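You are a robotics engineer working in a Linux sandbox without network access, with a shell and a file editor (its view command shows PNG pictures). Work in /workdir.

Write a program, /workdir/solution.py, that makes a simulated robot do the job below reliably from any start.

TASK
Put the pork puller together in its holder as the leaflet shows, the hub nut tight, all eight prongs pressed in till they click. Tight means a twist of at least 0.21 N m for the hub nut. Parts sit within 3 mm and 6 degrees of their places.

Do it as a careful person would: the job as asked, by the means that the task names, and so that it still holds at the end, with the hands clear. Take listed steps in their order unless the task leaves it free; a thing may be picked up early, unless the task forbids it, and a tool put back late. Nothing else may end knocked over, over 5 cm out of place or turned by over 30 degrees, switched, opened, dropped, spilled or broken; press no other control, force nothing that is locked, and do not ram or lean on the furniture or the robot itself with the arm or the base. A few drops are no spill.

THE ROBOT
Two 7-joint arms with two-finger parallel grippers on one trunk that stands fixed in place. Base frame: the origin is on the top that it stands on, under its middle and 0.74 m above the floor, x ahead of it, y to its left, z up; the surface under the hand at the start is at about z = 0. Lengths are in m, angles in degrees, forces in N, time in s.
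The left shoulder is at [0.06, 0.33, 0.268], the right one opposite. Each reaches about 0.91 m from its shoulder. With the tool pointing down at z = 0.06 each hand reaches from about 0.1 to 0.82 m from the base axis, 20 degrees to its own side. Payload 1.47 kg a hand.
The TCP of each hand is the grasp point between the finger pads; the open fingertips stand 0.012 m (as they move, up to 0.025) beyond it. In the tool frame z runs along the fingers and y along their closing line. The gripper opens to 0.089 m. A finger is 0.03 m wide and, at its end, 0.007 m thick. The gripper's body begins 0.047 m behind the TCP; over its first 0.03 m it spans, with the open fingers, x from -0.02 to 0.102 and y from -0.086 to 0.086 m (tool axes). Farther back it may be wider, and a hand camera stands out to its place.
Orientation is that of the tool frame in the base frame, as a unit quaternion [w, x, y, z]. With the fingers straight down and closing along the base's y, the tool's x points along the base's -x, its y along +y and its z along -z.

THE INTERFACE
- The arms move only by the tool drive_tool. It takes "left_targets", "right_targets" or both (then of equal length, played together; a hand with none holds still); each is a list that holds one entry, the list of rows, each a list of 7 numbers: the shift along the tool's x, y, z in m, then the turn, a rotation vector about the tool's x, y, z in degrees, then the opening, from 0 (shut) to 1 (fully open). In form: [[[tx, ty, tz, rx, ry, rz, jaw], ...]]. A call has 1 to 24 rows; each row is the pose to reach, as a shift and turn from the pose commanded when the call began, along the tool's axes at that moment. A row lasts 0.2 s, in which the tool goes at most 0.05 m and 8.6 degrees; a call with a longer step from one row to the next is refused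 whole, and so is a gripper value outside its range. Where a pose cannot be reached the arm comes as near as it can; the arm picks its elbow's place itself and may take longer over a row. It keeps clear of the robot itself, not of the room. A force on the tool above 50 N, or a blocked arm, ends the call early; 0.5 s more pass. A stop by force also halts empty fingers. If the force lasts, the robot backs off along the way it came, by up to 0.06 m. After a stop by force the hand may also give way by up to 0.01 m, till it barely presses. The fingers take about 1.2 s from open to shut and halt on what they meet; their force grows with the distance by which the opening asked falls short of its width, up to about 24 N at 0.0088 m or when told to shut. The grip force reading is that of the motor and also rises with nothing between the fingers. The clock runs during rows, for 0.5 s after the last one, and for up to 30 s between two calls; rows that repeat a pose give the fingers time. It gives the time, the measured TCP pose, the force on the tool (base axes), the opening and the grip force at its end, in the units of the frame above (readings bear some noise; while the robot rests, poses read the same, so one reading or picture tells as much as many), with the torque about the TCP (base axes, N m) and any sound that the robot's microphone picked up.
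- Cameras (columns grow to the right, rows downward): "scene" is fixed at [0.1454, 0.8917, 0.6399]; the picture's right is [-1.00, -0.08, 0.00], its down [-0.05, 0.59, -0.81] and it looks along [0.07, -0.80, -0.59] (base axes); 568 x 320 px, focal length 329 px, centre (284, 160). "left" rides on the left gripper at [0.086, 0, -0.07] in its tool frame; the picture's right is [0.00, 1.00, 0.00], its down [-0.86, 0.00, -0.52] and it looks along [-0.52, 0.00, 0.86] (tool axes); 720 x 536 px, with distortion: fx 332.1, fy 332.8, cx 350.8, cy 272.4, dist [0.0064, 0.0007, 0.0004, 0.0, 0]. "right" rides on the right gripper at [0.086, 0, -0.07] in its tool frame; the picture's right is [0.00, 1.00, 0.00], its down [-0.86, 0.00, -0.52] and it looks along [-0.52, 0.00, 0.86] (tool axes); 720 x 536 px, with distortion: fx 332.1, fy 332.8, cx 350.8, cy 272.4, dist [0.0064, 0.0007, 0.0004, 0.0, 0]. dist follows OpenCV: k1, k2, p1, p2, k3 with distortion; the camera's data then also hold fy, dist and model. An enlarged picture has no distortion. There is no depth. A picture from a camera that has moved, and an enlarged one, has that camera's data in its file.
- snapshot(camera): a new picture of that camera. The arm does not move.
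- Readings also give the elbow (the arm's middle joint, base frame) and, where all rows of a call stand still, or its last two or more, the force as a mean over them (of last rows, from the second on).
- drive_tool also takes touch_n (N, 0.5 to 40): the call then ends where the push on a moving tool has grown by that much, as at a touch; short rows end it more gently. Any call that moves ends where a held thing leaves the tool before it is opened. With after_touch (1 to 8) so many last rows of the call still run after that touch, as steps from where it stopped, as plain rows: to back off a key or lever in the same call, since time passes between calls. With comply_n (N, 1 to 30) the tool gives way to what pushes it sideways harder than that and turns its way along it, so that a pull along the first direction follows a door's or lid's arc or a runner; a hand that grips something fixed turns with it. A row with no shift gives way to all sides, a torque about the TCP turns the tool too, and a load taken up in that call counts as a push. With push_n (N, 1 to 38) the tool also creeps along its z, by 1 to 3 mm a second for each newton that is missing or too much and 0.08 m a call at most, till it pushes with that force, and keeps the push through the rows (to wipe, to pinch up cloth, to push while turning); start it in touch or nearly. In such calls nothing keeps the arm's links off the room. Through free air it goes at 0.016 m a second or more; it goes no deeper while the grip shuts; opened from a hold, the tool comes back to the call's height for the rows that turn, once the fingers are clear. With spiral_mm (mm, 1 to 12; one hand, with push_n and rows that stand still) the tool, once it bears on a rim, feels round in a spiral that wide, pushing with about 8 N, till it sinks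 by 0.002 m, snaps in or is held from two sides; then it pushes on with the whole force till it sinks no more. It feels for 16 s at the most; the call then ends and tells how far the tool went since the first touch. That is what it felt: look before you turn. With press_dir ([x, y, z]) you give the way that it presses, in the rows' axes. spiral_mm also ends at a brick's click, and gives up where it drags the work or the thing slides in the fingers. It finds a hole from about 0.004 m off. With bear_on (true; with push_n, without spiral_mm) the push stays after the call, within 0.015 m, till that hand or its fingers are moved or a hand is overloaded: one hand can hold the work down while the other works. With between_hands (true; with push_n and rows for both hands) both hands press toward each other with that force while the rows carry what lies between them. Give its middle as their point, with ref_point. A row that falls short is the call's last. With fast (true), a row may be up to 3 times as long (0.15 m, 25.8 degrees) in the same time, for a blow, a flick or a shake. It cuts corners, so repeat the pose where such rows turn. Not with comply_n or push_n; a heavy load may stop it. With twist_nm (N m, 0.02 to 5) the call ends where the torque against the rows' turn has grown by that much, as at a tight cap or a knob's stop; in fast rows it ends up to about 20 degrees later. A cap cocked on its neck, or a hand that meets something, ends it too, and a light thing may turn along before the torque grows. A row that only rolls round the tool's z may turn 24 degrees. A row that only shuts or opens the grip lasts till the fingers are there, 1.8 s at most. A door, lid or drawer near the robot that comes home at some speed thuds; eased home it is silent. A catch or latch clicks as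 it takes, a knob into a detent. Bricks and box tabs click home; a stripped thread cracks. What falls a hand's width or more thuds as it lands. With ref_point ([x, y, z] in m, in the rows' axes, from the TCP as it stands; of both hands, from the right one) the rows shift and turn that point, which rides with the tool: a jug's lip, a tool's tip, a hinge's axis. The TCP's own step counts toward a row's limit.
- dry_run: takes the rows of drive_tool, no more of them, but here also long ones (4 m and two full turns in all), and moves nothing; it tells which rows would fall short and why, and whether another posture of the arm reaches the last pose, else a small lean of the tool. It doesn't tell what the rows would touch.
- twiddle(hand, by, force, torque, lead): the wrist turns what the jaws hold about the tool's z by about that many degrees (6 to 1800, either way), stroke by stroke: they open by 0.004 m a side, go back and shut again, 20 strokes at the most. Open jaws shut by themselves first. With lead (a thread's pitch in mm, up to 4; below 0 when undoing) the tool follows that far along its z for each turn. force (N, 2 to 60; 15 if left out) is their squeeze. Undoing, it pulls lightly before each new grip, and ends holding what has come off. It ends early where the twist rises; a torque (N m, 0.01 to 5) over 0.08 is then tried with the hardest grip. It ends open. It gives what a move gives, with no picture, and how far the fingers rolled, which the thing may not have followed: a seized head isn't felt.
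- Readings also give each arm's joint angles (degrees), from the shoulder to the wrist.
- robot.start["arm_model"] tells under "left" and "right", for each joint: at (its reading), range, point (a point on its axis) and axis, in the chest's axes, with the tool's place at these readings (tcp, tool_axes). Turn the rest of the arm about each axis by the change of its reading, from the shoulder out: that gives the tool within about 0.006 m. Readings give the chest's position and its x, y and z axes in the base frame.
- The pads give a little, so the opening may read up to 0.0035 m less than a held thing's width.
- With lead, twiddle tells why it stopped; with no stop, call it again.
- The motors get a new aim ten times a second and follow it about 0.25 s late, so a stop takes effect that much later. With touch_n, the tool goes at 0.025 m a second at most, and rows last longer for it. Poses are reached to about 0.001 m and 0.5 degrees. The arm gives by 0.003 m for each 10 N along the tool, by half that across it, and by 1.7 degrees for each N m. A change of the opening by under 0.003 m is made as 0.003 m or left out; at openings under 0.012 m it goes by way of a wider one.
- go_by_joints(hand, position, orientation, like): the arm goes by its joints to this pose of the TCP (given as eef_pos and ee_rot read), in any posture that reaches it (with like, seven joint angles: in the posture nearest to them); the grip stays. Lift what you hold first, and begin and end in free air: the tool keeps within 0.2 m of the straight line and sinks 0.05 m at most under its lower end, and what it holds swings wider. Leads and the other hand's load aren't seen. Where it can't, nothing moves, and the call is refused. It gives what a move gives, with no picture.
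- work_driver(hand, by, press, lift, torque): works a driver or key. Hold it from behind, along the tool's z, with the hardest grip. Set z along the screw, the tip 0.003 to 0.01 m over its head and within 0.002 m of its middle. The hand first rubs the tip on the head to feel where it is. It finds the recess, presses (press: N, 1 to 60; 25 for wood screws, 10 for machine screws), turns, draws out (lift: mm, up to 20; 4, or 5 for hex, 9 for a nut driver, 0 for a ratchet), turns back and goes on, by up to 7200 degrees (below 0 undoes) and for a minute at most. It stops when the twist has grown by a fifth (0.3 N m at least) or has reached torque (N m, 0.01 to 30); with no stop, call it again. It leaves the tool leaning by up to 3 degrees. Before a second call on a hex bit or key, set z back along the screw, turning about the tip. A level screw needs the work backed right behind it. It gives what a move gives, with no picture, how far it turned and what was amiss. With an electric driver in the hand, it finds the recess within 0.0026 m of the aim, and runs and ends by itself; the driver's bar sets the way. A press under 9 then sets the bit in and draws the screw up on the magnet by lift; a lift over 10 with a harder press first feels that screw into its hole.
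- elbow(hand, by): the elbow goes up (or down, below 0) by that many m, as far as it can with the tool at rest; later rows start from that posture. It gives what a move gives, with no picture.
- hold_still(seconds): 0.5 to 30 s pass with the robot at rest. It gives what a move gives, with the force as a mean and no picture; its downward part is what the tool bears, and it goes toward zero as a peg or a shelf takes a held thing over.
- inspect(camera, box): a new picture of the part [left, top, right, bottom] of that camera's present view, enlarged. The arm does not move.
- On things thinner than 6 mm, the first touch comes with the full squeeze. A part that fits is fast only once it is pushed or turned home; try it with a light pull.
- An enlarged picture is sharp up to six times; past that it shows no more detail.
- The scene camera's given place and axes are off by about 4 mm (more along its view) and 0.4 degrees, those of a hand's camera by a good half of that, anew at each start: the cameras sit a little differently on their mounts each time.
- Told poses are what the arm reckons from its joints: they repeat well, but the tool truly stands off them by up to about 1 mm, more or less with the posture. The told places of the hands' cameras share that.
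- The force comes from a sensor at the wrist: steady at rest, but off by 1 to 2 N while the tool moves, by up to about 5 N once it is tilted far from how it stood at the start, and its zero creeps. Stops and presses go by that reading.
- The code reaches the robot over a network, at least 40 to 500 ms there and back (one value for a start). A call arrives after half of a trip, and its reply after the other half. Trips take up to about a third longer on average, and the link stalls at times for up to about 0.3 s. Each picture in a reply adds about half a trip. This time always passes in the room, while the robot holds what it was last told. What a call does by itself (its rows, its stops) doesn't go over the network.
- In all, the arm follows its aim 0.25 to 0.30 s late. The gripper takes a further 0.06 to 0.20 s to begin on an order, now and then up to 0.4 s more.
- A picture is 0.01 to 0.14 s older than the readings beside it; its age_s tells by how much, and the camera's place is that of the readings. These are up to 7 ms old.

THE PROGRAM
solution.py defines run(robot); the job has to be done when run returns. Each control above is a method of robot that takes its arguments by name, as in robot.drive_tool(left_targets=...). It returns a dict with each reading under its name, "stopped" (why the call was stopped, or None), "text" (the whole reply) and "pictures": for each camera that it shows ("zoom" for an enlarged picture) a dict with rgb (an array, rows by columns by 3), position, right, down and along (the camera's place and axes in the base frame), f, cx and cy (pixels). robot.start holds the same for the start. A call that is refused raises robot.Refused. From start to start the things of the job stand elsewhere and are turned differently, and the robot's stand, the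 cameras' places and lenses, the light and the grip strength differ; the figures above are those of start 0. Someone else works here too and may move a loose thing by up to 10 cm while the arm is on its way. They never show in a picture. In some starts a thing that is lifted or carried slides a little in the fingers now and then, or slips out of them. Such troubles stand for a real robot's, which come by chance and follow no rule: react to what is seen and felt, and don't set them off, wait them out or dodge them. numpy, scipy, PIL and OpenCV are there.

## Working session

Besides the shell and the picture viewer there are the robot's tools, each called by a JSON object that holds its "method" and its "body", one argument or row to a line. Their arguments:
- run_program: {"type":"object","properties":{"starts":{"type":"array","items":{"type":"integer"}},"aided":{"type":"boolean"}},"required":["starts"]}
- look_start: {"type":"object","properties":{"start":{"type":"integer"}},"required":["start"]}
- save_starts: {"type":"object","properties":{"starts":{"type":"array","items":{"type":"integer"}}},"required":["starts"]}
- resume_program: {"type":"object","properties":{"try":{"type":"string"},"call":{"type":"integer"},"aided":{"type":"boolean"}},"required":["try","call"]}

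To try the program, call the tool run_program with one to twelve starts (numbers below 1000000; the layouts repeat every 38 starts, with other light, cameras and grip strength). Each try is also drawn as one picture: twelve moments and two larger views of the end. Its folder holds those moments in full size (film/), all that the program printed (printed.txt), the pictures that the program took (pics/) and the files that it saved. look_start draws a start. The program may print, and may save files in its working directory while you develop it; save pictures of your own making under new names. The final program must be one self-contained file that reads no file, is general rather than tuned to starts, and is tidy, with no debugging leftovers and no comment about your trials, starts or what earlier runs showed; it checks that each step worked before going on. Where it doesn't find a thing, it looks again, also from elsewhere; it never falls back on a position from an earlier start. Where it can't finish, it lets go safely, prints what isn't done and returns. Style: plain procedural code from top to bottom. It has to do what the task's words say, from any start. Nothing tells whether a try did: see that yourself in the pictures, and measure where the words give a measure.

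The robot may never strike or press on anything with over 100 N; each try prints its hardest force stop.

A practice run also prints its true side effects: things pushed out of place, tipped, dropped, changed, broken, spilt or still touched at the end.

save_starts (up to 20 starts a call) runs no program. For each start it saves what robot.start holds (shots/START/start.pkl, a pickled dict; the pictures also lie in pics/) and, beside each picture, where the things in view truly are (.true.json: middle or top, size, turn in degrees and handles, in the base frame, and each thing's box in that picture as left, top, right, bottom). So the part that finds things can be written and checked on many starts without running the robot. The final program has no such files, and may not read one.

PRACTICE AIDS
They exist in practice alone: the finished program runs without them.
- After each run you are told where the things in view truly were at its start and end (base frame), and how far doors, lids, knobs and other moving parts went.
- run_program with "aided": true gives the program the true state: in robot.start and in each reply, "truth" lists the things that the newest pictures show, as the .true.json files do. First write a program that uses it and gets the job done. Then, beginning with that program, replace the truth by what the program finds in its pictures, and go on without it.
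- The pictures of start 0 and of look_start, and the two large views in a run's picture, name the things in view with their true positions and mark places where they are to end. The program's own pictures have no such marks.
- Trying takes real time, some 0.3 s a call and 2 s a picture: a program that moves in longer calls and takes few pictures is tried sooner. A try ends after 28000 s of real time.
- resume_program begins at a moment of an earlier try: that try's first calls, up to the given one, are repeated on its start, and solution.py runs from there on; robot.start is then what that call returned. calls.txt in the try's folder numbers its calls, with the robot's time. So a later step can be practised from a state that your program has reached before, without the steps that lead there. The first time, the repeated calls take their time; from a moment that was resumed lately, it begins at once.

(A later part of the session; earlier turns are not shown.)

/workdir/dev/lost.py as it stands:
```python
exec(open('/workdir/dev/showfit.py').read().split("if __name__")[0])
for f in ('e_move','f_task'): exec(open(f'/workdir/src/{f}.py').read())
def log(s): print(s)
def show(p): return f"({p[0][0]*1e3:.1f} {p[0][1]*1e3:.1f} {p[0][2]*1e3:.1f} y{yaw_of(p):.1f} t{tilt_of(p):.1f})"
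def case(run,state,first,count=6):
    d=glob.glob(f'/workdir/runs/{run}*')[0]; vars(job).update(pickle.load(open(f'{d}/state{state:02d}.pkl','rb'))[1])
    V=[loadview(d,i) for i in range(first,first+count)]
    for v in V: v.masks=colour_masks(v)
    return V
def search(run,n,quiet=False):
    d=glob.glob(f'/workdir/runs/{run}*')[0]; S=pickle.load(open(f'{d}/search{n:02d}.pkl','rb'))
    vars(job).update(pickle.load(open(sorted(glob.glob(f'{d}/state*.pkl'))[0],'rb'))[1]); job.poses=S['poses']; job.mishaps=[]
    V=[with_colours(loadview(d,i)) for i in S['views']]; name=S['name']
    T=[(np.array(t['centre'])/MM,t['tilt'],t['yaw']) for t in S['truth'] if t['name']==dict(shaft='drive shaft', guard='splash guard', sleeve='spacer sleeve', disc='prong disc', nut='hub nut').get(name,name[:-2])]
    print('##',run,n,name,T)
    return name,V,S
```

{"method": "run_program", "body": {
  "starts": [268,272,275,279,285,290,296,300,282,288,293,299],
  "aided": true
}}

```text
start 268: the program ran to its end; ended at 1791 s after 996 calls; force stops 0; side effects: pl prong was dropped, not set down; pl prong was dropped, not set down; pl prong was dropped, not set down; picture: runs/044_start268/film.png
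truly, at the start (base frame, m): drive shaft middle [0.217, -0.396, 0.092], turned -78.0 degrees; splash guard middle [0.167, -0.068, 0.011], turned 120.0 degrees; spacer sleeve middle [0.348, 0.066, 0.018], turned -152.0 degrees; prong disc middle [0.156, 0.149, 0.012], turned -90.0 degrees; hub nut middle [0.409, -0.111, 0.009], turned 111.0 degrees; long prong middle [0.259, -0.454, 0.054], turned -78.0 degrees; long prong middle [0.269, -0.501, 0.054], turned -78.0 degrees; long prong middle [0.279, -0.548, 0.054], turned -78.0 degrees; long prong middle [0.288, -0.595, 0.054], turned -78.0 degrees; short prong middle [0.201, -0.466, 0.043], turned -78.0 degrees; short prong middle [0.21, -0.513, 0.043], turned -78.0 degrees; short prong middle [0.22, -0.56, 0.043], turned -78.0 degrees; short prong middle [0.23, -0.607, 0.043], turned -78.0 degrees; leaflet middle [0.542, -0.382, 0.133], turned -110.0 degrees
truly, at the end (base frame, m): splash guard middle [0.27, -0.249, 0.085], turned -170.0 degrees; spacer sleeve middle [0.27, -0.249, 0.114], turned -160.0 degrees; prong disc middle [0.27, -0.248, 0.144], turned -1.0 degrees; hub nut middle [0.27, -0.248, 0.165], turned 92.0 degrees; long prong middle [0.326, -0.249, 0.177], turned 160.0 degrees; long prong middle [0.271, -0.191, 0.176], turned 22.0 degrees; long prong middle [0.214, -0.246, 0.177], turned 44.0 degrees; long prong middle [0.276, -0.364, 0.006], turned -180.0 degrees; short prong middle [0.288, -0.234, 0.143], turned -148.0 degrees; short prong middle [0.243, -0.219, 0.166], turned -138.0 degrees; short prong middle [0.241, -0.275, 0.167], turned -58.0 degrees; short prong middle [0.296, -0.276, 0.167], turned -98.0 degrees; peg board middle [0.325, 0.775, 0.015], turned -90.0 degrees; drying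 rack middle [0.234, -0.495, 0.022], turned -78.0 degrees; leaflet middle [0.542, -0.382, 0.133], turned -110.0 degrees

start 272: the program ran to its end; ended at 1605 s after 936 calls; force stops 0; side effects: pl prong was dropped, not set down; pl prong was dropped, not set down; pl prong was dropped, not set down; picture: runs/044_start272/film.png
truly, at the start (base frame, m): drive shaft middle [0.398, -0.17, 0.092], turned -105.0 degrees; splash guard middle [0.173, 0.14, 0.011], turned -92.0 degrees; spacer sleeve middle [0.428, -0.044, 0.018], turned 128.0 degrees; prong disc middle [0.316, 0.335, 0.012], turned -69.0 degrees; hub nut middle [0.43, 0.151, 0.009], turned -149.0 degrees; long prong middle [0.411, -0.24, 0.054], turned -105.0 degrees; long prong middle [0.399, -0.287, 0.054], turned -105.0 degrees; long prong middle [0.386, -0.333, 0.054], turned -105.0 degrees; long prong middle [0.374, -0.379, 0.054], turned -105.0 degrees; short prong middle [0.353, -0.225, 0.043], turned -105.0 degrees; short prong middle [0.341, -0.271, 0.043], turned -105.0 degrees; short prong middle [0.328, -0.318, 0.043], turned -105.0 degrees; short prong middle [0.316, -0.364, 0.043], turned -105.0 degrees; leaflet middle [0.612, -0.005, 0.133], turned -97.0 degrees; drying rack middle [0.372, -0.269, 0.022], turned -105.0 degrees
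truly, at the end (base frame, m): drive shaft middle [0.27, -0.049, 0.094], turned -1.0 degrees; splash guard middle [0.269, -0.049, 0.085], turned -92.0 degrees; spacer sleeve middle [0.27, -0.048, 0.114], turned 128.0 degrees; prong disc middle [0.27, -0.048, 0.144], turned -180.0 degrees; hub nut middle [0.27, -0.048, 0.165], turned 131.0 degrees; long prong middle [0.326, -0.047, 0.177], turned 175.0 degrees; long prong middle [0.27, 0.008, 0.176], turned -152.0 degrees; long prong middle [0.214, -0.048, 0.177], turned -119.0 degrees; long prong middle [0.331, -0.17, 0.006], turned -14.0 degrees; short prong middle [0.298, -0.02, 0.166], turned 5.0 degrees; short prong middle [0.242, -0.02, 0.166], turned 47.0 degrees; short prong middle [0.243, -0.075, 0.166], turned -133.0 degrees; short prong middle [0.298, -0.075, 0.166], turned -134.0 degrees

start 275: the program ran to its end; ended at 1772 s after 830 calls; force stops 0; side effects: pl prong was dropped, not set down; pl prong was dropped, not set down; pl prong was dropped, not set down; picture: runs/044_start275/film.png
truly, at the start (base frame, m): drive shaft middle [0.348, -0.198, 0.092], turned -97.0 degrees; splash guard middle [0.227, 0.124, 0.011], turned -102.0 degrees; spacer sleeve middle [0.54, 0.276, 0.018], turned 37.0 degrees; prong disc middle [0.233, 0.333, 0.012], turned -67.0 degrees; hub nut middle [0.396, 0.192, 0.009], turned -29.0 degrees; long prong middle [0.37, -0.266, 0.054], turned -97.0 degrees; long prong middle [0.364, -0.314, 0.054], turned -97.0 degrees; long prong middle [0.358, -0.361, 0.054], turned -97.0 degrees; long prong middle [0.352, -0.409, 0.054], turned -97.0 degrees; short prong middle [0.31, -0.259, 0.043], turned -97.0 degrees; short prong middle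 [0.304, -0.306, 0.043], turned -97.0 degrees; short prong middle [0.298, -0.354, 0.043], turned -97.0 degrees; short prong middle [0.292, -0.401, 0.043], turned -97.0 degrees; leaflet middle [0.562, 0.009, 0.133], turned -91.0 degrees; drying rack middle [0.335, -0.299, 0.022], turned -97.0 degrees
truly, at the end (base frame, m): drive shaft middle [0.22, -0.05, 0.094], turned 0.0 degrees; splash guard middle [0.22, -0.05, 0.085], turned -102.0 degrees; spacer sleeve middle [0.22, -0.05, 0.114], turned -128.0 degrees; prong disc middle [0.22, -0.05, 0.144], turned -90.0 degrees; hub nut middle [0.22, -0.05, 0.165], turned -44.0 degrees; long prong middle [0.276, -0.049, 0.177], turned 42.0 degrees; long prong middle [0.22, 0.006, 0.177], turned -171.0 degrees; long prong middle [0.164, -0.05, 0.177], turned -121.0 degrees; long prong middle [0.22, -0.106, 0.177], turned -4.0 degrees; short prong middle [0.247, -0.022, 0.166], turned -5.0 degrees; short prong middle [0.192, -0.022, 0.166], turned 45.0 degrees; short prong middle [0.192, -0.077, 0.166], turned -55.0 degrees; short prong middle [0.248, -0.077, 0.166], turned 44.0 degrees
The pork puller is together: nut tight, eight prongs clicked in.

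start 279: the program ran to its end; ended at 1763 s after 888 calls; force stops 0; side effects: none; picture: runs/044_start279/film.png
truly, at the start (base frame, m): drive shaft middle [0.279, -0.282, 0.092], turned -75.0 degrees; splash guard middle [0.18, 0.079, 0.011], turned -75.0 degrees; spacer sleeve middle [0.466, 0.155, 0.018], turned -152.0 degrees; hub nut middle [0.365, 0.115, 0.009], turned 32.0 degrees; long prong middle [0.325, -0.337, 0.054], turned -75.0 degrees; long prong middle [0.338, -0.383, 0.054], turned -75.0 degrees; long prong middle [0.351, -0.429, 0.054], turned -75.0 degrees; long prong middle [0.363, -0.476, 0.054], turned -75.0 degrees; short prong middle [0.267, -0.353, 0.043], turned -75.0 degrees; short prong middle [0.28, -0.399, 0.043], turned -75.0 degrees; short prong middle [0.293, -0.445, 0.043], turned -75.0 degrees; short prong middle [0.305, -0.491, 0.043], turned -75.0 degrees; leaflet middle [0.552, -0.117, 0.133], turned -98.0 degrees
truly, at the end (base frame, m): drive shaft middle [0.22, -0.1, 0.094], turned 0.0 degrees; splash guard middle [0.22, -0.1, 0.085], turned -76.0 degrees; spacer sleeve middle [0.22, -0.1, 0.114], turned -151.0 degrees; prong disc middle [0.22, -0.1, 0.144], turned 90.0 degrees; hub nut middle [0.22, -0.1, 0.165], turned 14.0 degrees; long prong middle [0.276, -0.1, 0.177], turned -97.0 degrees; long prong middle [0.22, -0.044, 0.177], turned 137.0 degrees; long prong middle [0.164, -0.1, 0.177], turned 44.0 degrees; long prong middle [0.22, -0.156, 0.177], turned -11.0 degrees; short prong middle [0.248, -0.073, 0.166], turned -40.0 degrees; short prong middle [0.193, -0.073, 0.166], turned 45.0 degrees; short prong middle [0.192, -0.128, 0.166], turned 148.0 degrees; short prong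 middle [0.248, -0.128, 0.166], turned -135.0 degrees; drying rack middle [0.305, -0.381, 0.022], turned -75.0 degrees
The pork puller is together: nut tight, eight prongs clicked in.

start 285: the program ran to its end; ended at 1768 s after 928 calls; force stops 0; side effects: pl prong was dropped, not set down; pl prong was dropped, not set down; pl prong was dropped, not set down; picture: runs/044_start285/film.png
truly, at the start (base frame, m): drive shaft middle [0.301, 0.002, 0.092], turned -116.0 degrees; splash guard middle [0.261, 0.398, 0.011], turned -93.0 degrees; spacer sleeve middle [0.514, 0.543, 0.018], turned -68.0 degrees; prong disc middle [0.027, 0.55, 0.012], turned -132.0 degrees; hub nut middle [0.391, 0.215, 0.009], turned -14.0 degrees; long prong middle [0.3, -0.07, 0.054], turned -116.0 degrees; long prong middle [0.279, -0.113, 0.054], turned -116.0 degrees; long prong middle [0.258, -0.156, 0.054], turned -116.0 degrees; short prong middle [0.246, -0.044, 0.043], turned -116.0 degrees; short prong middle [0.225, -0.087, 0.043], turned -116.0 degrees; short prong middle [0.204, -0.13, 0.043], turned -116.0 degrees; short prong middle [0.184, -0.174, 0.043], turned -116.0 degrees; leaflet middle [0.555, 0.164, 0.133], turned -97.0 degrees; drying rack middle [0.257, -0.091, 0.022], turned -116.0 degrees
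truly, at the end (base frame, m): drive shaft middle [0.22, 0.199, 0.094], turned -180.0 degrees; splash guard middle [0.22, 0.199, 0.085], turned -95.0 degrees; spacer sleeve middle [0.22, 0.199, 0.114], turned -53.0 degrees; prong disc middle [0.22, 0.198, 0.144], turned 90.0 degrees; hub nut middle [0.22, 0.198, 0.165], turned -35.0 degrees; long prong middle [0.276, 0.197, 0.177], turned 130.0 degrees; long prong middle [0.234, -0.134, 0.02], turned -57.0 degrees; long prong middle [0.164, 0.198, 0.177], turned 3.0 degrees; long prong middle [0.219, 0.141, 0.176], turned 79.0 degrees; short prong middle [0.247, 0.225, 0.167], turned -168.0 degrees; short prong middle [0.192, 0.225, 0.167], turned -136.0 degrees; short prong middle [0.192, 0.17, 0.166], turned -150.0 degrees; short prong middle [0.247, 0.17, 0.166], turned 75.0 degrees
The pork puller is together: nut tight, eight prongs clicked in.

start 290: the program ran to its end; ended at 1705 s after 891 calls; force stops 0; side effects: none; picture: runs/044_start290/film.png
truly, at the start (base frame, m): drive shaft middle [0.377, -0.244, 0.092], turned -111.0 degrees; splash guard middle [0.255, 0.152, 0.011], turned 27.0 degrees; spacer sleeve middle [0.545, 0.36, 0.018], turned 143.0 degrees; prong disc middle [0.29, 0.372, 0.012], turned -98.0 degrees; hub nut middle [0.421, 0.29, 0.009], turned 116.0 degrees; long prong middle [0.381, -0.316, 0.054], turned -111.0 degrees; long prong middle [0.364, -0.36, 0.054], turned -111.0 degrees; long prong middle [0.347, -0.405, 0.054], turned -111.0 degrees; long prong middle [0.329, -0.45, 0.054], turned -111.0 degrees; short prong middle [0.326, -0.294, 0.043], turned -111.0 degrees; short prong middle [0.308, -0.338, 0.043], turned -111.0 degrees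; short prong middle [0.291, -0.383, 0.043], turned -111.0 degrees; short prong middle [0.273, -0.428, 0.043], turned -111.0 degrees; leaflet middle [0.583, -0.058, 0.133], turned -84.0 degrees; drying rack middle [0.34, -0.34, 0.022], turned -111.0 degrees
truly, at the end (base frame, m): drive shaft middle [0.27, -0.05, 0.094], turned 0.0 degrees; splash guard middle [0.27, -0.05, 0.085], turned 28.0 degrees; spacer sleeve middle [0.27, -0.05, 0.114], turned 83.0 degrees; prong disc middle [0.269, -0.05, 0.144], turned 180.0 degrees; hub nut middle [0.27, -0.05, 0.165], turned 38.0 degrees; long prong middle [0.325, -0.05, 0.177], turned -129.0 degrees; long prong middle [0.276, -0.074, 0.143], turned 125.0 degrees; long prong middle [0.213, -0.049, 0.177], turned -121.0 degrees; long prong middle [0.36, -0.139, 0.006], turned -46.0 degrees; short prong middle [0.297, -0.022, 0.166], turned 37.0 degrees; short prong middle [0.242, -0.022, 0.166], turned 44.0 degrees; short prong middle [0.242, -0.077, 0.166], turned 129.0 degrees; short prong middle [0.297, -0.077, 0.166], turned 45.0 degrees

start 296: the program ran to its end; ended at 1650 s after 889 calls; force stops 0; side effects: none; picture: runs/044_start296/film.png
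truly, at the start (base frame, m): drive shaft middle [0.372, -0.203, 0.092], turned -118.0 degrees; splash guard middle [0.223, 0.121, 0.011], turned 122.0 degrees; spacer sleeve middle [0.43, 0.041, 0.018], turned 53.0 degrees; prong disc middle [0.342, 0.382, 0.012], turned -148.0 degrees; hub nut middle [0.401, 0.197, 0.009], turned -26.0 degrees; long prong middle [0.369, -0.275, 0.054], turned -118.0 degrees; long prong middle [0.346, -0.317, 0.054], turned -118.0 degrees; long prong middle [0.324, -0.36, 0.054], turned -118.0 degrees; long prong middle [0.302, -0.402, 0.054], turned -118.0 degrees; short prong middle [0.316, -0.247, 0.043], turned -118.0 degrees; short prong middle [0.293, -0.289, 0.043], turned -118.0 degrees; short prong middle [0.271, -0.332, 0.043], turned -118.0 degrees; short prong middle [0.249, -0.374, 0.043], turned -118.0 degrees; leaflet middle [0.586, -0.06, 0.133], turned -87.0 degrees; drying rack middle [0.325, -0.294, 0.022], turned -118.0 degrees
truly, at the end (base frame, m): drive shaft middle [0.271, -0.05, 0.094], turned 0.0 degrees; splash guard middle [0.271, -0.05, 0.085], turned 123.0 degrees; spacer sleeve middle [0.272, -0.05, 0.114], turned 54.0 degrees; prong disc middle [0.272, -0.05, 0.144], turned 90.0 degrees; hub nut middle [0.273, -0.05, 0.165], turned -41.0 degrees; long prong middle [0.328, -0.05, 0.176], turned 124.0 degrees; long prong middle [0.191, 0.349, 0.006], turned -157.0 degrees; long prong middle [0.324, -0.36, 0.054], turned -117.0 degrees; long prong middle [0.302, -0.402, 0.054], turned -117.0 degrees; short prong middle [0.3, -0.022, 0.166], turned -104.0 degrees; short prong middle [0.245, -0.022, 0.167], turned 45.0 degrees; short prong middle [0.245, -0.077, 0.167], turned -12.0 degrees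; short prong middle [0.3, -0.077, 0.166], turned -150.0 degrees

start 300: the program ran to its end; ended at 1710 s after 654 calls; force stops 0; side effects: none; picture: runs/044_start300/film.png
truly, at the start (base frame, m): drive shaft middle [0.234, -0.408, 0.092], turned -99.0 degrees; splash guard middle [0.25, -0.021, 0.011], turned 114.0 degrees; spacer sleeve middle [0.449, 0.107, 0.018], turned 53.0 degrees; prong disc middle [0.215, 0.199, 0.012], turned 52.0 degrees; hub nut middle [0.395, 0.116, 0.009], turned -175.0 degrees; long prong middle [0.254, -0.476, 0.054], turned -99.0 degrees; long prong middle [0.247, -0.524, 0.054], turned -99.0 degrees; long prong middle [0.239, -0.571, 0.054], turned -99.0 degrees; long prong middle [0.232, -0.619, 0.054], turned -99.0 degrees; short prong middle [0.195, -0.467, 0.043], turned -99.0 degrees; short prong middle [0.187, -0.515, 0.043], turned -99.0 degrees; short prong middle [0.18, -0.562, 0.043], turned -99.0 degrees; short prong middle [0.173, -0.61, 0.043], turned -99.0 degrees; leaflet middle [0.551, -0.255, 0.133], turned -99.0 degrees; drying rack middle [0.219, -0.509, 0.022], turned -99.0 degrees
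truly, at the end (base frame, m): splash guard middle [0.271, -0.2, 0.085], turned 112.0 degrees; spacer sleeve middle [0.272, -0.2, 0.114], turned 54.0 degrees; prong disc middle [0.272, -0.2, 0.144], turned 91.0 degrees; hub nut middle [0.272, -0.2, 0.165], turned 167.0 degrees; long prong middle [0.329, -0.199, 0.176], turned 15.0 degrees; long prong middle [0.25, -0.286, 0.006], turned -80.0 degrees; long prong middle [0.239, -0.572, 0.054], turned -99.0 degrees; long prong middle [0.232, -0.619, 0.054], turned -99.0 degrees; short prong middle [0.265, -0.374, 0.006], turned 73.0 degrees; short prong middle [0.245, -0.173, 0.167], turned -136.0 degrees; short prong middle [0.246, -0.228, 0.166], turned -135.0 degrees; short prong middle [0.301, -0.227, 0.166], turned -135.0 degrees; drying rack middle [0.218, -0.509, 0.022], turned -99.0 degrees; peg board middle [0.325, 0.825, 0.015], turned -90.0 degrees

start 282: the program ran to its end; ended at 1516 s after 817 calls; force stops 0; side effects: none; picture: runs/044_start282/film.png
truly, at the start (base frame, m): drive shaft middle [0.229, 0.04, 0.092], turned -111.0 degrees; splash guard middle [0.256, 0.423, 0.011], turned 6.0 degrees; spacer sleeve middle [0.578, 0.574, 0.018], turned -107.0 degrees; prong disc middle [0.368, 0.715, 0.012], turned 66.0 degrees; hub nut middle [0.382, 0.227, 0.009], turned 58.0 degrees; long prong middle [0.234, -0.032, 0.054], turned -111.0 degrees; long prong middle [0.216, -0.077, 0.054], turned -111.0 degrees; long prong middle [0.199, -0.121, 0.054], turned -111.0 degrees; long prong middle [0.182, -0.166, 0.054], turned -111.0 degrees; short prong middle [0.178, -0.01, 0.043], turned -111.0 degrees; short prong middle [0.16, -0.055, 0.043], turned -111.0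 degrees; short prong middle [0.143, -0.1, 0.043], turned -111.0 degrees; short prong middle [0.126, -0.144, 0.043], turned -111.0 degrees; drying rack middle [0.192, -0.056, 0.022], turned -111.0 degrees; leaflet middle [0.591, 0.31, 0.133], turned -93.0 degrees
truly, at the end (base frame, m): drive shaft middle [0.27, 0.25, 0.094], turned 0.0 degrees; splash guard middle [0.27, 0.25, 0.085], turned 8.0 degrees; spacer sleeve middle [0.271, 0.25, 0.114], turned 83.0 degrees; prong disc middle [0.27, 0.25, 0.144], turned 1.0 degrees; hub nut middle [0.27, 0.25, 0.165], turned 41.0 degrees; long prong middle [0.326, 0.251, 0.177], turned 100.0 degrees; long prong middle [0.269, 0.306, 0.177], turned -163.0 degrees; long prong middle [0.214, 0.25, 0.177], turned -46.0 degrees; long prong middle [0.271, 0.194, 0.177], turned 24.0 degrees; short prong middle [0.297, 0.278, 0.166], turned 42.0 degrees; short prong middle [0.242, 0.278, 0.166], turned -135.0 degrees; short prong middle [0.243, 0.222, 0.166], turned -86.0 degrees; short prong middle [0.298, 0.223, 0.166], turned -180.0 degrees
The pork puller is together: nut tight, eight prongs clicked in.

start 288: the program ran to its end; ended at 1545 s after 850 calls; force stops 0; side effects: pl prong was dropped, not set down; pl prong was dropped, not set down; pl prong was dropped, not set down; picture: runs/044_start288/film.png
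truly, at the start (base frame, m): drive shaft middle [0.194, 0.03, 0.092], turned -61.0 degrees; splash guard middle [0.24, 0.431, 0.011], turned 19.0 degrees; spacer sleeve middle [0.39, 0.537, 0.018], turned -2.0 degrees; prong disc middle [0.16, 0.639, 0.012], turned 119.0 degrees; hub nut middle [0.373, 0.296, 0.009], turned -44.0 degrees; long prong middle [0.252, -0.012, 0.054], turned -61.0 degrees; long prong middle [0.275, -0.054, 0.054], turned -61.0 degrees; long prong middle [0.299, -0.096, 0.054], turned -61.0 degrees; long prong middle [0.322, -0.138, 0.054], turned -61.0 degrees; leaflet middle [0.586, 0.184, 0.133], turned -102.0 degrees; drying rack middle [0.244, -0.059, 0.022], turned -61.0 degrees
truly, at the end (base frame, m): drive shaft middle [0.27, 0.25, 0.094], turned 0.0 degrees; splash guard middle [0.27, 0.25, 0.085], turned 19.0 degrees; spacer sleeve middle [0.27, 0.25, 0.114], turned -1.0 degrees; prong disc middle [0.27, 0.25, 0.144], turned 1.0 degrees; hub nut middle [0.27, 0.25, 0.165], turned -19.0 degrees; long prong middle [0.326, 0.25, 0.177], turned 33.0 degrees; long prong middle [0.27, 0.306, 0.177], turned 86.0 degrees; long prong middle [0.214, 0.249, 0.177], turned -15.0 degrees; long prong middle [0.271, 0.194, 0.177], turned 140.0 degrees; short prong middle [0.298, 0.278, 0.166], turned -35.0 degrees; short prong middle [0.242, 0.277, 0.166], turned 30.0 degrees; short prong middle [0.243, 0.222, 0.166], turned -69.0 degrees; short prong middle [0.298, 0.222, 0.166], turned 16.0 degrees
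The pork puller is together: nut tight, eight prongs clicked in.

start 293: the program ran to its end; ended at 1727 s after 852 calls; force stops 0; side effects: none; picture: runs/044_start293/film.png
truly, at the start (base frame, m): drive shaft middle [0.267, -0.06, 0.092], turned -115.0 degrees; splash guard middle [0.251, 0.303, 0.011], turned -175.0 degrees; spacer sleeve middle [0.373, 0.351, 0.018], turned 85.0 degrees; prong disc middle [0.217, 0.483, 0.012], turned 96.0 degrees; hub nut middle [0.412, 0.075, 0.009], turned 71.0 degrees; long prong middle [0.266, -0.131, 0.054], turned -115.0 degrees; long prong middle [0.246, -0.175, 0.054], turned -115.0 degrees; long prong middle [0.226, -0.218, 0.054], turned -115.0 degrees; short prong middle [0.212, -0.106, 0.043], turned -115.0 degrees; short prong middle [0.192, -0.149, 0.043], turned -115.0 degrees; short prong middle [0.171, -0.193, 0.043], turned -115.0 degrees; drying rack middle [0.223, -0.153, 0.022], turned -115.0 degrees; leaflet middle [0.572, 0.29, 0.133], turned -84.0 degrees
truly, at the end (base frame, m): drive shaft middle [0.271, 0.15, 0.094], turned -90.0 degrees; splash guard middle [0.271, 0.15, 0.085], turned -171.0 degrees; spacer sleeve middle [0.272, 0.15, 0.114], turned 84.0 degrees; prong disc middle [0.272, 0.15, 0.144], turned 0.0 degrees; hub nut middle [0.272, 0.15, 0.165], turned 49.0 degrees; long prong middle [0.329, 0.15, 0.176], turned -72.0 degrees; long prong middle [0.246, -0.175, 0.054], turned -115.0 degrees; long prong middle [0.226, -0.218, 0.054], turned -115.0 degrees; long prong middle [0.205, -0.262, 0.054], turned -115.0 degrees; short prong middle [0.3, 0.178, 0.166], turned -81.0 degrees; short prong middle [0.245, 0.178, 0.166], turned -136.0 degrees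; short prong middle [0.245, 0.122, 0.166], turned -55.0 degrees; short prong middle [0.3, 0.122, 0.166], turned 90.0 degrees

start 299: the program ran to its end; ended at 1655 s after 1000 calls; force stops 0; side effects: none; picture: runs/044_start299/film.png
truly, at the start (base frame, m): drive shaft middle [0.216, -0.242, 0.092], turned -71.0 degrees; splash guard middle [0.227, 0.149, 0.011], turned 162.0 degrees; spacer sleeve middle [0.407, 0.097, 0.018], turned 152.0 degrees; prong disc middle [0.394, 0.449, 0.012], turned -162.0 degrees; hub nut middle [0.234, 0.306, 0.009], turned 177.0 degrees; long prong middle [0.265, -0.293, 0.054], turned -71.0 degrees; long prong middle [0.281, -0.339, 0.054], turned -71.0 degrees; long prong middle [0.296, -0.384, 0.054], turned -71.0 degrees; long prong middle [0.312, -0.43, 0.054], turned -71.0 degrees; short prong middle [0.209, -0.313, 0.043], turned -71.0 degrees; short prong middle [0.224, -0.358, 0.043], turned -71.0 degrees; short prong middle [0.24, -0.404, 0.043], turned -71.0 degrees; short prong middle [0.255, -0.449, 0.043], turned -71.0 degrees; leaflet middle [0.607, 0.035, 0.133], turned -95.0 degrees
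truly, at the end (base frame, m): drive shaft middle [0.27, -0.049, 0.094], turned 0.0 degrees; splash guard middle [0.27, -0.049, 0.085], turned 162.0 degrees; spacer sleeve middle [0.27, -0.049, 0.114], turned 97.0 degrees; prong disc middle [0.27, -0.048, 0.144], turned 90.0 degrees; hub nut middle [0.27, -0.048, 0.165], turned 160.0 degrees; long prong middle [0.326, -0.047, 0.177], turned 84.0 degrees; long prong middle [0.27, 0.009, 0.176], turned -88.0 degrees; long prong middle [0.214, -0.047, 0.177], turned 45.0 degrees; long prong middle [0.35, -0.332, 0.006], turned -23.0 degrees; short prong middle [0.297, -0.02, 0.166], turned 79.0 degrees; short prong middle [0.242, -0.02, 0.166], turned 30.0 degrees; short prong middle [0.242, -0.075, 0.166], turned 112.0 degrees; short prong middle [0.297, -0.075, 0.167], turned -15.0 degrees
```

```bash
cd /workdir; python3 dev/drops.py 044 | cut -c1-210; grep -l "TIME LIMIT" runs/044*/log.txt | tr '\n' ' '; grep -h "end real\|CRASH" runs/044*/log.txt | tr '\n' ' '
```

```text
268 s1 15/17 BAD  299, -222, 154, 90, 16 | s01 s02 F2mm t89.9/90 aside22r-45 !slipped out of s03 s04 s05 s06 s07 s08 s09 s10 s11 s12 s13 s14 s15 s16 s17 s18 s19 s20 !is nowh
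268 s3 16/17 OK   286, -239, 143, 90, -150,  119, -440, 6, 90, 15 | s21 s22 F2mm t90.0/90 aside25r135 aside25r135 aside26r135 aside25r135 !no way to put  aside8r-45 seat14r-0
268 l1 13/20 OK   373, -288, 6, 90, -136 | s23 s24 F2mm t90.0/90 aside36r-88 seat5r-0 !is not where i s25 s26 F2mm t90.0/90 aside11l-45 seat7l-0
268 l2 12/28 OK   359, -374, 6, 90, -85 | s27 s28 F3mm t90.2/90 aside29r-88 aside8r-45 seat6r-0
272 s1 7/18 OK   351, -154, 42, 0, -67 | s03 s04 F2mm t0.4/0 seat17r10
272 s3 6/10 OK   218, -274, 6, 90, 67 | s05 s06 F1mm t90.0/90 aside27r106 aside23r106 aside8r-45 seat15r-0
272 l1 11/17 OK  374, -48, 6, 90, -166 | s07 s08 F2mm t90.0/90 aside48r-90E aside8r-45 seat11r-0
272 l2 6/17 OK   410, -206, 20, 90, -24 | s09 s10 s11 s12 F1mm t91.5/90 aside26r-92 !needs another  aside31r-45 seat16r-0
275 s1 0/15 OK   310, -259, 43, 0, -92 | s01 s02 F2mm t0.5/0 seat20r-0
275 s3 13/14 OK  192, -78, 167, 0, -57 | s03 s04 F2mm t0.3/0
275 l1 6/17 OK   445, -183, 6, 90, 32 | s05 s06 F2mm t90.0/90 aside44r-88 aside8r-45 seat11r-0
275 l2 4/18 OK   356, -337, 51, 44, -146 | s07 s08 s09 F2mm t44.2/44 aside-0r45 seat16r-0
275 l4 18/27 OK   224, -173, 6, 90, -90 | s10 s11 s12 s13 F3mm t90.0/90 aside53l-90E !fingers did no aside54r120 !is not where i s14 s15 F3mm t90.0/90 aside44r-45 seat15r-0
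279 s1 7/14 OK   299, -248, 20, 89, 7 | s01 s02 F1mm t88.1/89 aside29l-92 aside8l-45 seat14r-0
279 s3 17/21 OK   238, -150, 143, 90, -125 | s03 s04 F1mm t89.5/90 aside26r106 !fingers did no aside29l106 !needs another  aside31l106 !fingers did no aside39r135 !fingers did
279 l1 1/8 OK   372, -268, 6, 90, -78 | s05 s06 F1mm t90.0/90 aside27r-92 aside9r-45 seat11r-0
279 l2 17/27 OK   331, -137, 6, 90, 97 | s07 s08 F1mm t90.0/90 aside27r-74 seat11l-0
279 l4 18/21 OK   249, -200, 13, 77, -6 | s09 s10 F1mm t76.8/77 aside36r106 aside7r-45 seat14r10
282 s1 18/22 OK  307, 241, 165, 0, -18 | s01 s02 F0mm t0.4/0 seat26l-0
282 s3 7/14 OK  254, 93, 6, 90, -18 | s03 s04 F2mm t90.0/90 aside30l92 aside8r-45 seat14l-0
282 l1 18/20 OK  430, 286, 6, 90, -111 | s05 s06 F0mm t90.0/90 aside26l88 aside8l-45 seat11l-0
282 l2 13/21 OK  322, 277, 142, 91, -23 | s07 s08 s09 F0mm t90.9/91 aside14l-45 !fingers did no aside15l45 seat14l-0 !is not where i s10 s11 F1mm t90.0/90 aside10l-45 seat1
282 l4 9/11 OK  270, 100, 6, 90, 178 | s12 s13 F1mm t90.0/90 aside24l-74 seat12l-0
285 s1 17/22 OK  260, 160, 143, 90, -27 | s03 s04 s05 F1mm t89.5/90 aside25l-45 seat13l-0
285 s3 6/23 OK  188, -36, 6, 90, -126 | s06 s07 F1mm t90.0/90 aside28l88 !slipped out of s08 s09 F1mm t90.0/90 aside11l-45 seat15l-0
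285 l1 12/14 OK  367, 62, 6, 90, 34 | s10 s11 F1mm t90.0/90 aside24l92 aside10l-45 seat11l-0
285 l2 5/22 BAD  234, -135, 20, 90, -57 | s12 s13 s14 s15 s16 s17 s18 s19 s20 s21 s22 s23 s24 s25 s26 s27 s28 s29 s30 s31 s32 s33 s34 s35 s36 !is nowhere to 
285 l4 16/17 OK   234, -134, 20, 90, -57, 250, 116, 15, 109, -154 | s37 s38 F2mm t110.4/109 aside32l-74 seat12l-0
288 s1 11/17 OK   403, -141, 6, 90, -32 | s01 s02 s03 s04 s05 s06 s07 s08 s09 s10 F1mm t90.0/90 aside25r92 aside9r-45 seat14l-0
288 s3 5/14 OK  305, 41, 6, 90, -35 | s11 s12 F1mm t90.0/90 aside10l-45 seat13l-0
288 l1 15/19 OK  365, 204, 6, 90, 59 | s13 s14 F2mm t90.0/90 aside28l-74 seat11l-0
288 l2 18/22 OK  245, 424, 6, 90, 7 | s15 s16 F2mm t90.0/90 aside7l-45 !slipped out of s17 s18 F1mm t90.0/90 aside7l-45 seat11l-0 !slid through f s19 s20 F1mm t0.0/0 se
288 l4 9/11 OK  280, 135, 6, 90, -3 | s21 s22 F1mm t90.0/90 aside25l-74 seat12l-0
290 s1 11/18 OK   339, -136, 28, 0, -48 | s01 s02 F2mm t0.0/0 seat25r20
290 s3 8/11 OK   334, -157, 6, 90, -121 | s03 s04 F2mm t90.0/90 aside43r-60 seat15r-0
290 l1 18/24 OK  351, -58, 6, 90, -176 | s05 s06 F2mm t90.0/90 !is not where i s07 s08 F2mm t90.0/90 aside58l106 aside24l106 aside18l45 seat14l-0
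290 l2 15/21 BAD 278, -74, 143, 89, 128 | s09 s10 s11 s12 s13 s14 s15 s16 s17 s18 s19 s20 s21 s22 s23 s24 s25 s26 !is nowhere to 
293 s1 5/16 OK  232, -67, 42, 0, -126 | s01 s02 F1mm t0.3/0 seat23l-0
293 s3 6/12 OK  242, 10, 11, 108, 142 | s03 s04 F2mm t107.7/108 aside21l120 aside22l106 aside6l-45 !slipped out of s05 s06 F2mm t89.6/90 aside20l-88 aside9l-45 seat15l-0
293 l1 18/22 OK  386, 102, 6, 90, 67 | s07 s08 F0mm t90.0/90 aside23l-74 !slipped out of s09 s10 F1mm t90.0/90 aside26l-106 !is not where i s11 s12 F1mm t90.0/90 aside28
296 s1 14/20 OK  322, -87, 165, 0, -162 | s01 s02 F0mm t0.1/0 seat17r0
296 s3 8/12 OK   267, -106, 18, 90, 19 | s03 s04 s05 s06 F1mm t89.7/90 !is not where i s07 s08 s09 s10 s11 s12 F1mm t90.5/90 aside47r92 aside10r-45 seat14r-0
296 l1 9/16 OK  452, 24, 6, 90, 44 | s13 s14 s15 s16 s17 s18 s19 s20 s21 F1mm t90.0/90 aside13r-45 seat11l-0
299 s1 2/15 OK   313, -299, 13, 112, -71 | s01 s02 F3mm t112.6/112 aside23r-106 aside7r-45 seat13r-0
299 s3 9/17 OK   308, -227, 6, 90, 9 | s03 s04 F2mm t90.0/90 aside35r88 aside17r45 !slipped out of s05 s06 F2mm t90.0/90 aside25r106 aside17r45 seat13r-0
299 l1 9/17 OK   370, -165, 6, 90, -63 | s07 s08 F2mm t90.0/90 aside21r-45 seat11r-0 !slipped out of s09 s10 F2mm t90.0/90 aside24r106 aside18r45 seat11r-0
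299 l2 14/23 OK   349, -100, 6, 90, -25 | s11 s12 F1mm t90.0/90 aside57r-90E !slipped out of s13 s14 F1mm t90.0/90 aside47r-90E aside8r-45 seat16r-0
300 s1 10/16 BAD  265, -376, 6, 90, 81 | s07 s08 F3mm t90.0/90 !no way to reac
300 s3 11/20 OK   350, -317, 6, 90, -174 | s09 s10 F2mm t90.0/90 aside23r106 aside8r-45 !slipped out of s11 s12 F2mm t90.0/90 aside9r-45 seat13r-0
300 l1 14/21 OK   414, -273, 6, 90, -14 | s13 s14 F2mm t90.0/90 aside28r-45 seat5r-0
runs/044_start268/log.txt runs/044_start272/log.txt runs/044_start290/log.txt runs/044_start293/log.txt runs/044_start296/log.txt runs/044_start299/log.txt runs/044_start300/log.txt [1791] end real 2807s cpu 324s [1605] end real 2755s cpu 307s [1772] end real 2799s cpu 207s [1762] end real 2610s cpu 178s [1516] end real 2249s cpu 180s [1768] end real 2802s cpu 321s [1545] end real 2479s cpu 225s [1705] end real 2805s cpu 294s [1726] end real 2813s cpu 199s [1650] end real 2718s cpu 334s [1655] end real 2774s cpu 240s [1710] end real 2788s cpu 411s 
```

```bash
cd /workdir; cat dev/sview.py; cat dev/stest.py; grep "\] search" runs/044_start290/log.txt | sed -n 9,14p | cut -c1-170; grep "\] search" runs/044_start285/log.txt | sed -n 12,17p | cut -c1-170; grep "\] search" runs/044_start268/log.txt | sed -n 3,6p | cut -c1-170
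```

```text
# python3 dev/sview.py RUN:SEARCHNO ... -> dev/m0.png : crops round the true stray in the three views
exec(open('/workdir/dev/lost.py').read())
def stray_truth(name,S):
    T=[t for t in S['truth'] if t['name']==dict(shaft='drive shaft', guard='splash guard', sleeve='spacer sleeve', disc='prong disc', nut='hub nut').get(name,name[:-2])
       and all(length(ends_of(o,p).mean(0)-t['centre'])>0.009 for o,p in S['poses'].items() if o in PRONGS)]
    return sorted(T,key=lambda t:length(np.array(t['centre'])[:2]-S['place'][:2]))
if __name__=='__main__':
    rows=[]
    for a in sys.argv[1:]:
        run,n=a.split(':'); name,V,S=search(run,int(n)); T=stray_truth(name,S); c=np.array(T[0]['centre']) if T else S['place']; row=[]
        for v in V:
            p=project(v,c); r=int(0.07*v.focal[0]/length(c-v.pose[0]))
            im=cv2.getRectSubPix(v.rgb[...,::-1].copy(),(2*r,2*r),(float(p[0]),float(p[1]))); im=cv2.resize(np.clip(im*1.3,0,255).astype(np.uint8),(300,300),interpolation=cv2.INTER_CUBIC)
            cv2.putText(im,f'{a} {r/70:.1f}px/mm',(3,14),0,0.45,(255,255,255),1); row.append(im)
        rows.append(np.hstack(row))
    rows+=[0*rows[0]]*(len(rows)%2)
    cv2.imwrite('/workdir/dev/m0.png',np.vstack([np.hstack(rows[k:k+2]) for k in range(0,len(rows),2)]))
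# python3 dev/stest.py RUNPREFIX PART(0/1) : replays recorded searches whose stray is inside the cells
exec(open('/workdir/dev/sview.py').read().split("if __name__=='__main__':\n    rows")[0])
import io,contextlib
def log(s): pass
jobs=[(d.split('/')[-1],int(f[-6:-4])) for d in sorted(glob.glob(f'/workdir/runs/{sys.argv[1]}*')) for f in sorted(glob.glob(d+'/search*.pkl'))]
for run,n in jobs[int(sys.argv[2])::2]:
    S=pickle.load(open(f'/workdir/runs/{run}/search{n:02d}.pkl','rb')); T=stray_truth(S['name'],S)
    if S['place'][2]!=0 or not T or length((T[0]['centre']-S['place'])[:2])>0.14: continue
    with contextlib.redirect_stdout(io.StringIO()): name,V,S=search(run,n)
    t=time.process_time(); cells=open_cells(S['place'],0.16,job.poses['leaflet'])
    R=sorted((fit_stray(name,g,V,bodies()) for g in likely_poses(name,V,job.poses,cells,ground_heights(bodies()))),key=merit_of,reverse=True)
    err=lambda p:min(length(ends_of(name,p).mean(0)-x['centre']) for x in T)/MM
    print(run[2:].replace('_start',':'),n,name[0]+name[-1],(np.array(T[0]['centre'])/MM).astype(int),T[0]['tilt'],'OK ' if R and err(R[0][0])<6 and R[0][1]>FAR_MERIT else 'BAD',' '.join(f'q{q:.2f}/e{err(p):.0f}/t{tilt_of(p):.0f}' for p,q in R[:4]),f'{time.process_time()-t:.0f}s',flush=True)
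[1215] search09 long prong 2 round [300.28 -55.16   0.  ] views [114, 115, 116] truth [(array([278., -74., 143.]), 89, 128.0)]
[1230] search10 long prong 2 round [272.7    5.64 147.4 ] views [117, 118, 119] truth [(array([278., -74., 143.]), 89, 128.0)]
[1250] search11 long prong 2 round [271.34 -49.24   9.7 ] views [120, 121, 122] truth [(array([278., -74., 143.]), 89, 128.0)]
[1270] search12 long prong 2 round [ 360. -110.    0.] views [123, 124, 125] truth [(array([278., -74., 143.]), 89, 128.0)]
[1290] search13 long prong 2 round [ 140. -110.    0.] views [126, 127, 128] truth [(array([278., -74., 143.]), 89, 128.0)]
[1305] search14 long prong 2 round [360. 110.   0.] views [129, 130, 131] truth [(array([278., -74., 143.]), 89, 128.0)]
[1171] search12 long prong 2 round [288.49 -83.54   0.  ] views [135, 136, 137] truth [(array([ 234., -135.,   20.]), 90, -57.0)]
[1184] search13 long prong 2 round [ 268.54 -115.29   20.28] views [138, 139, 140] truth [(array([ 234., -135.,   20.]), 90, -57.0)]
[1197] search14 long prong 2 round [ 202.62 -157.4    18.45] views [141, 142, 143] truth [(array([ 234., -135.,   20.]), 90, -57.0)]
[1208] search15 long prong 2 round [ 360. -110.    0.] views [144, 145, 146] truth [(array([ 234., -135.,   20.]), 90, -57.0)]
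[1224] search16 long prong 2 round [ 268.9  -115.2    18.51] views [147, 148, 149] truth [(array([ 234., -135.,   20.]), 90, -57.0)]
[1236] search17 long prong 2 round [ 140. -110.    0.] views [150, 151, 152] truth [(array([ 234., -135.,   20.]), 90, -57.0)]
[556] search03 short prong 1 round [ 305.21 -245.19    0.  ] views [57, 58, 59] truth [(array([ 288., -238.,  143.]), 90, -152.0)]
[569] search04 short prong 1 round [ 268.7  -248.98   10.19] views [60, 61, 62] truth [(array([ 288., -238.,  143.]), 90, -152.0)]
[580] search05 short prong 1 round [ 360. -330.    0.] views [63, 64, 65] truth [(array([ 288., -238.,  143.]), 90, -152.0)]
[593] search06 short prong 1 round [ 360. -110.    0.] views [66, 67, 68] truth [(array([ 288., -238.,  143.]), 90, -152.0)]
```

```bash
cd /workdir; python3 dev/sview.py 044_start290:9 044_start290:11 044_start285:12 044_start285:13 044_start268:3 044_start268:4 044_start300:7 044_start300:8 >/dev/null; cat dev/lost.py
```

```text
exec(open('/workdir/dev/showfit.py').read().split("if __name__")[0])
for f in ('e_move','f_task'): exec(open(f'/workdir/src/{f}.py').read())
def log(s): print(s)
def show(p): return f"({p[0][0]*1e3:.1f} {p[0][1]*1e3:.1f} {p[0][2]*1e3:.1f} y{yaw_of(p):.1f} t{tilt_of(p):.1f})"
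def case(run,state,first,count=6):
    d=glob.glob(f'/workdir/runs/{run}*')[0]; vars(job).update(pickle.load(open(f'{d}/state{state:02d}.pkl','rb'))[1])
    V=[loadview(d,i) for i in range(first,first+count)]
    for v in V: v.masks=colour_masks(v)
    return V
def search(run,n,quiet=False):
    d=glob.glob(f'/workdir/runs/{run}*')[0]; S=pickle.load(open(f'{d}/search{n:02d}.pkl','rb'))
    vars(job).update(pickle.load(open(sorted(glob.glob(f'{d}/state*.pkl'))[0],'rb'))[1]); job.poses=S['poses']; job.mishaps=[]
    V=[with_colours(loadview(d,i)) for i in S['views']]; name=S['name']
    T=[(np.array(t['centre'])/MM,t['tilt'],t['yaw']) for t in S['truth'] if t['name']==dict(shaft='drive shaft', guard='splash guard', sleeve='spacer sleeve', disc='prong disc', nut='hub nut').get(name,name[:-2])]
    print('##',run,n,name,T)
    return name,V,S
```

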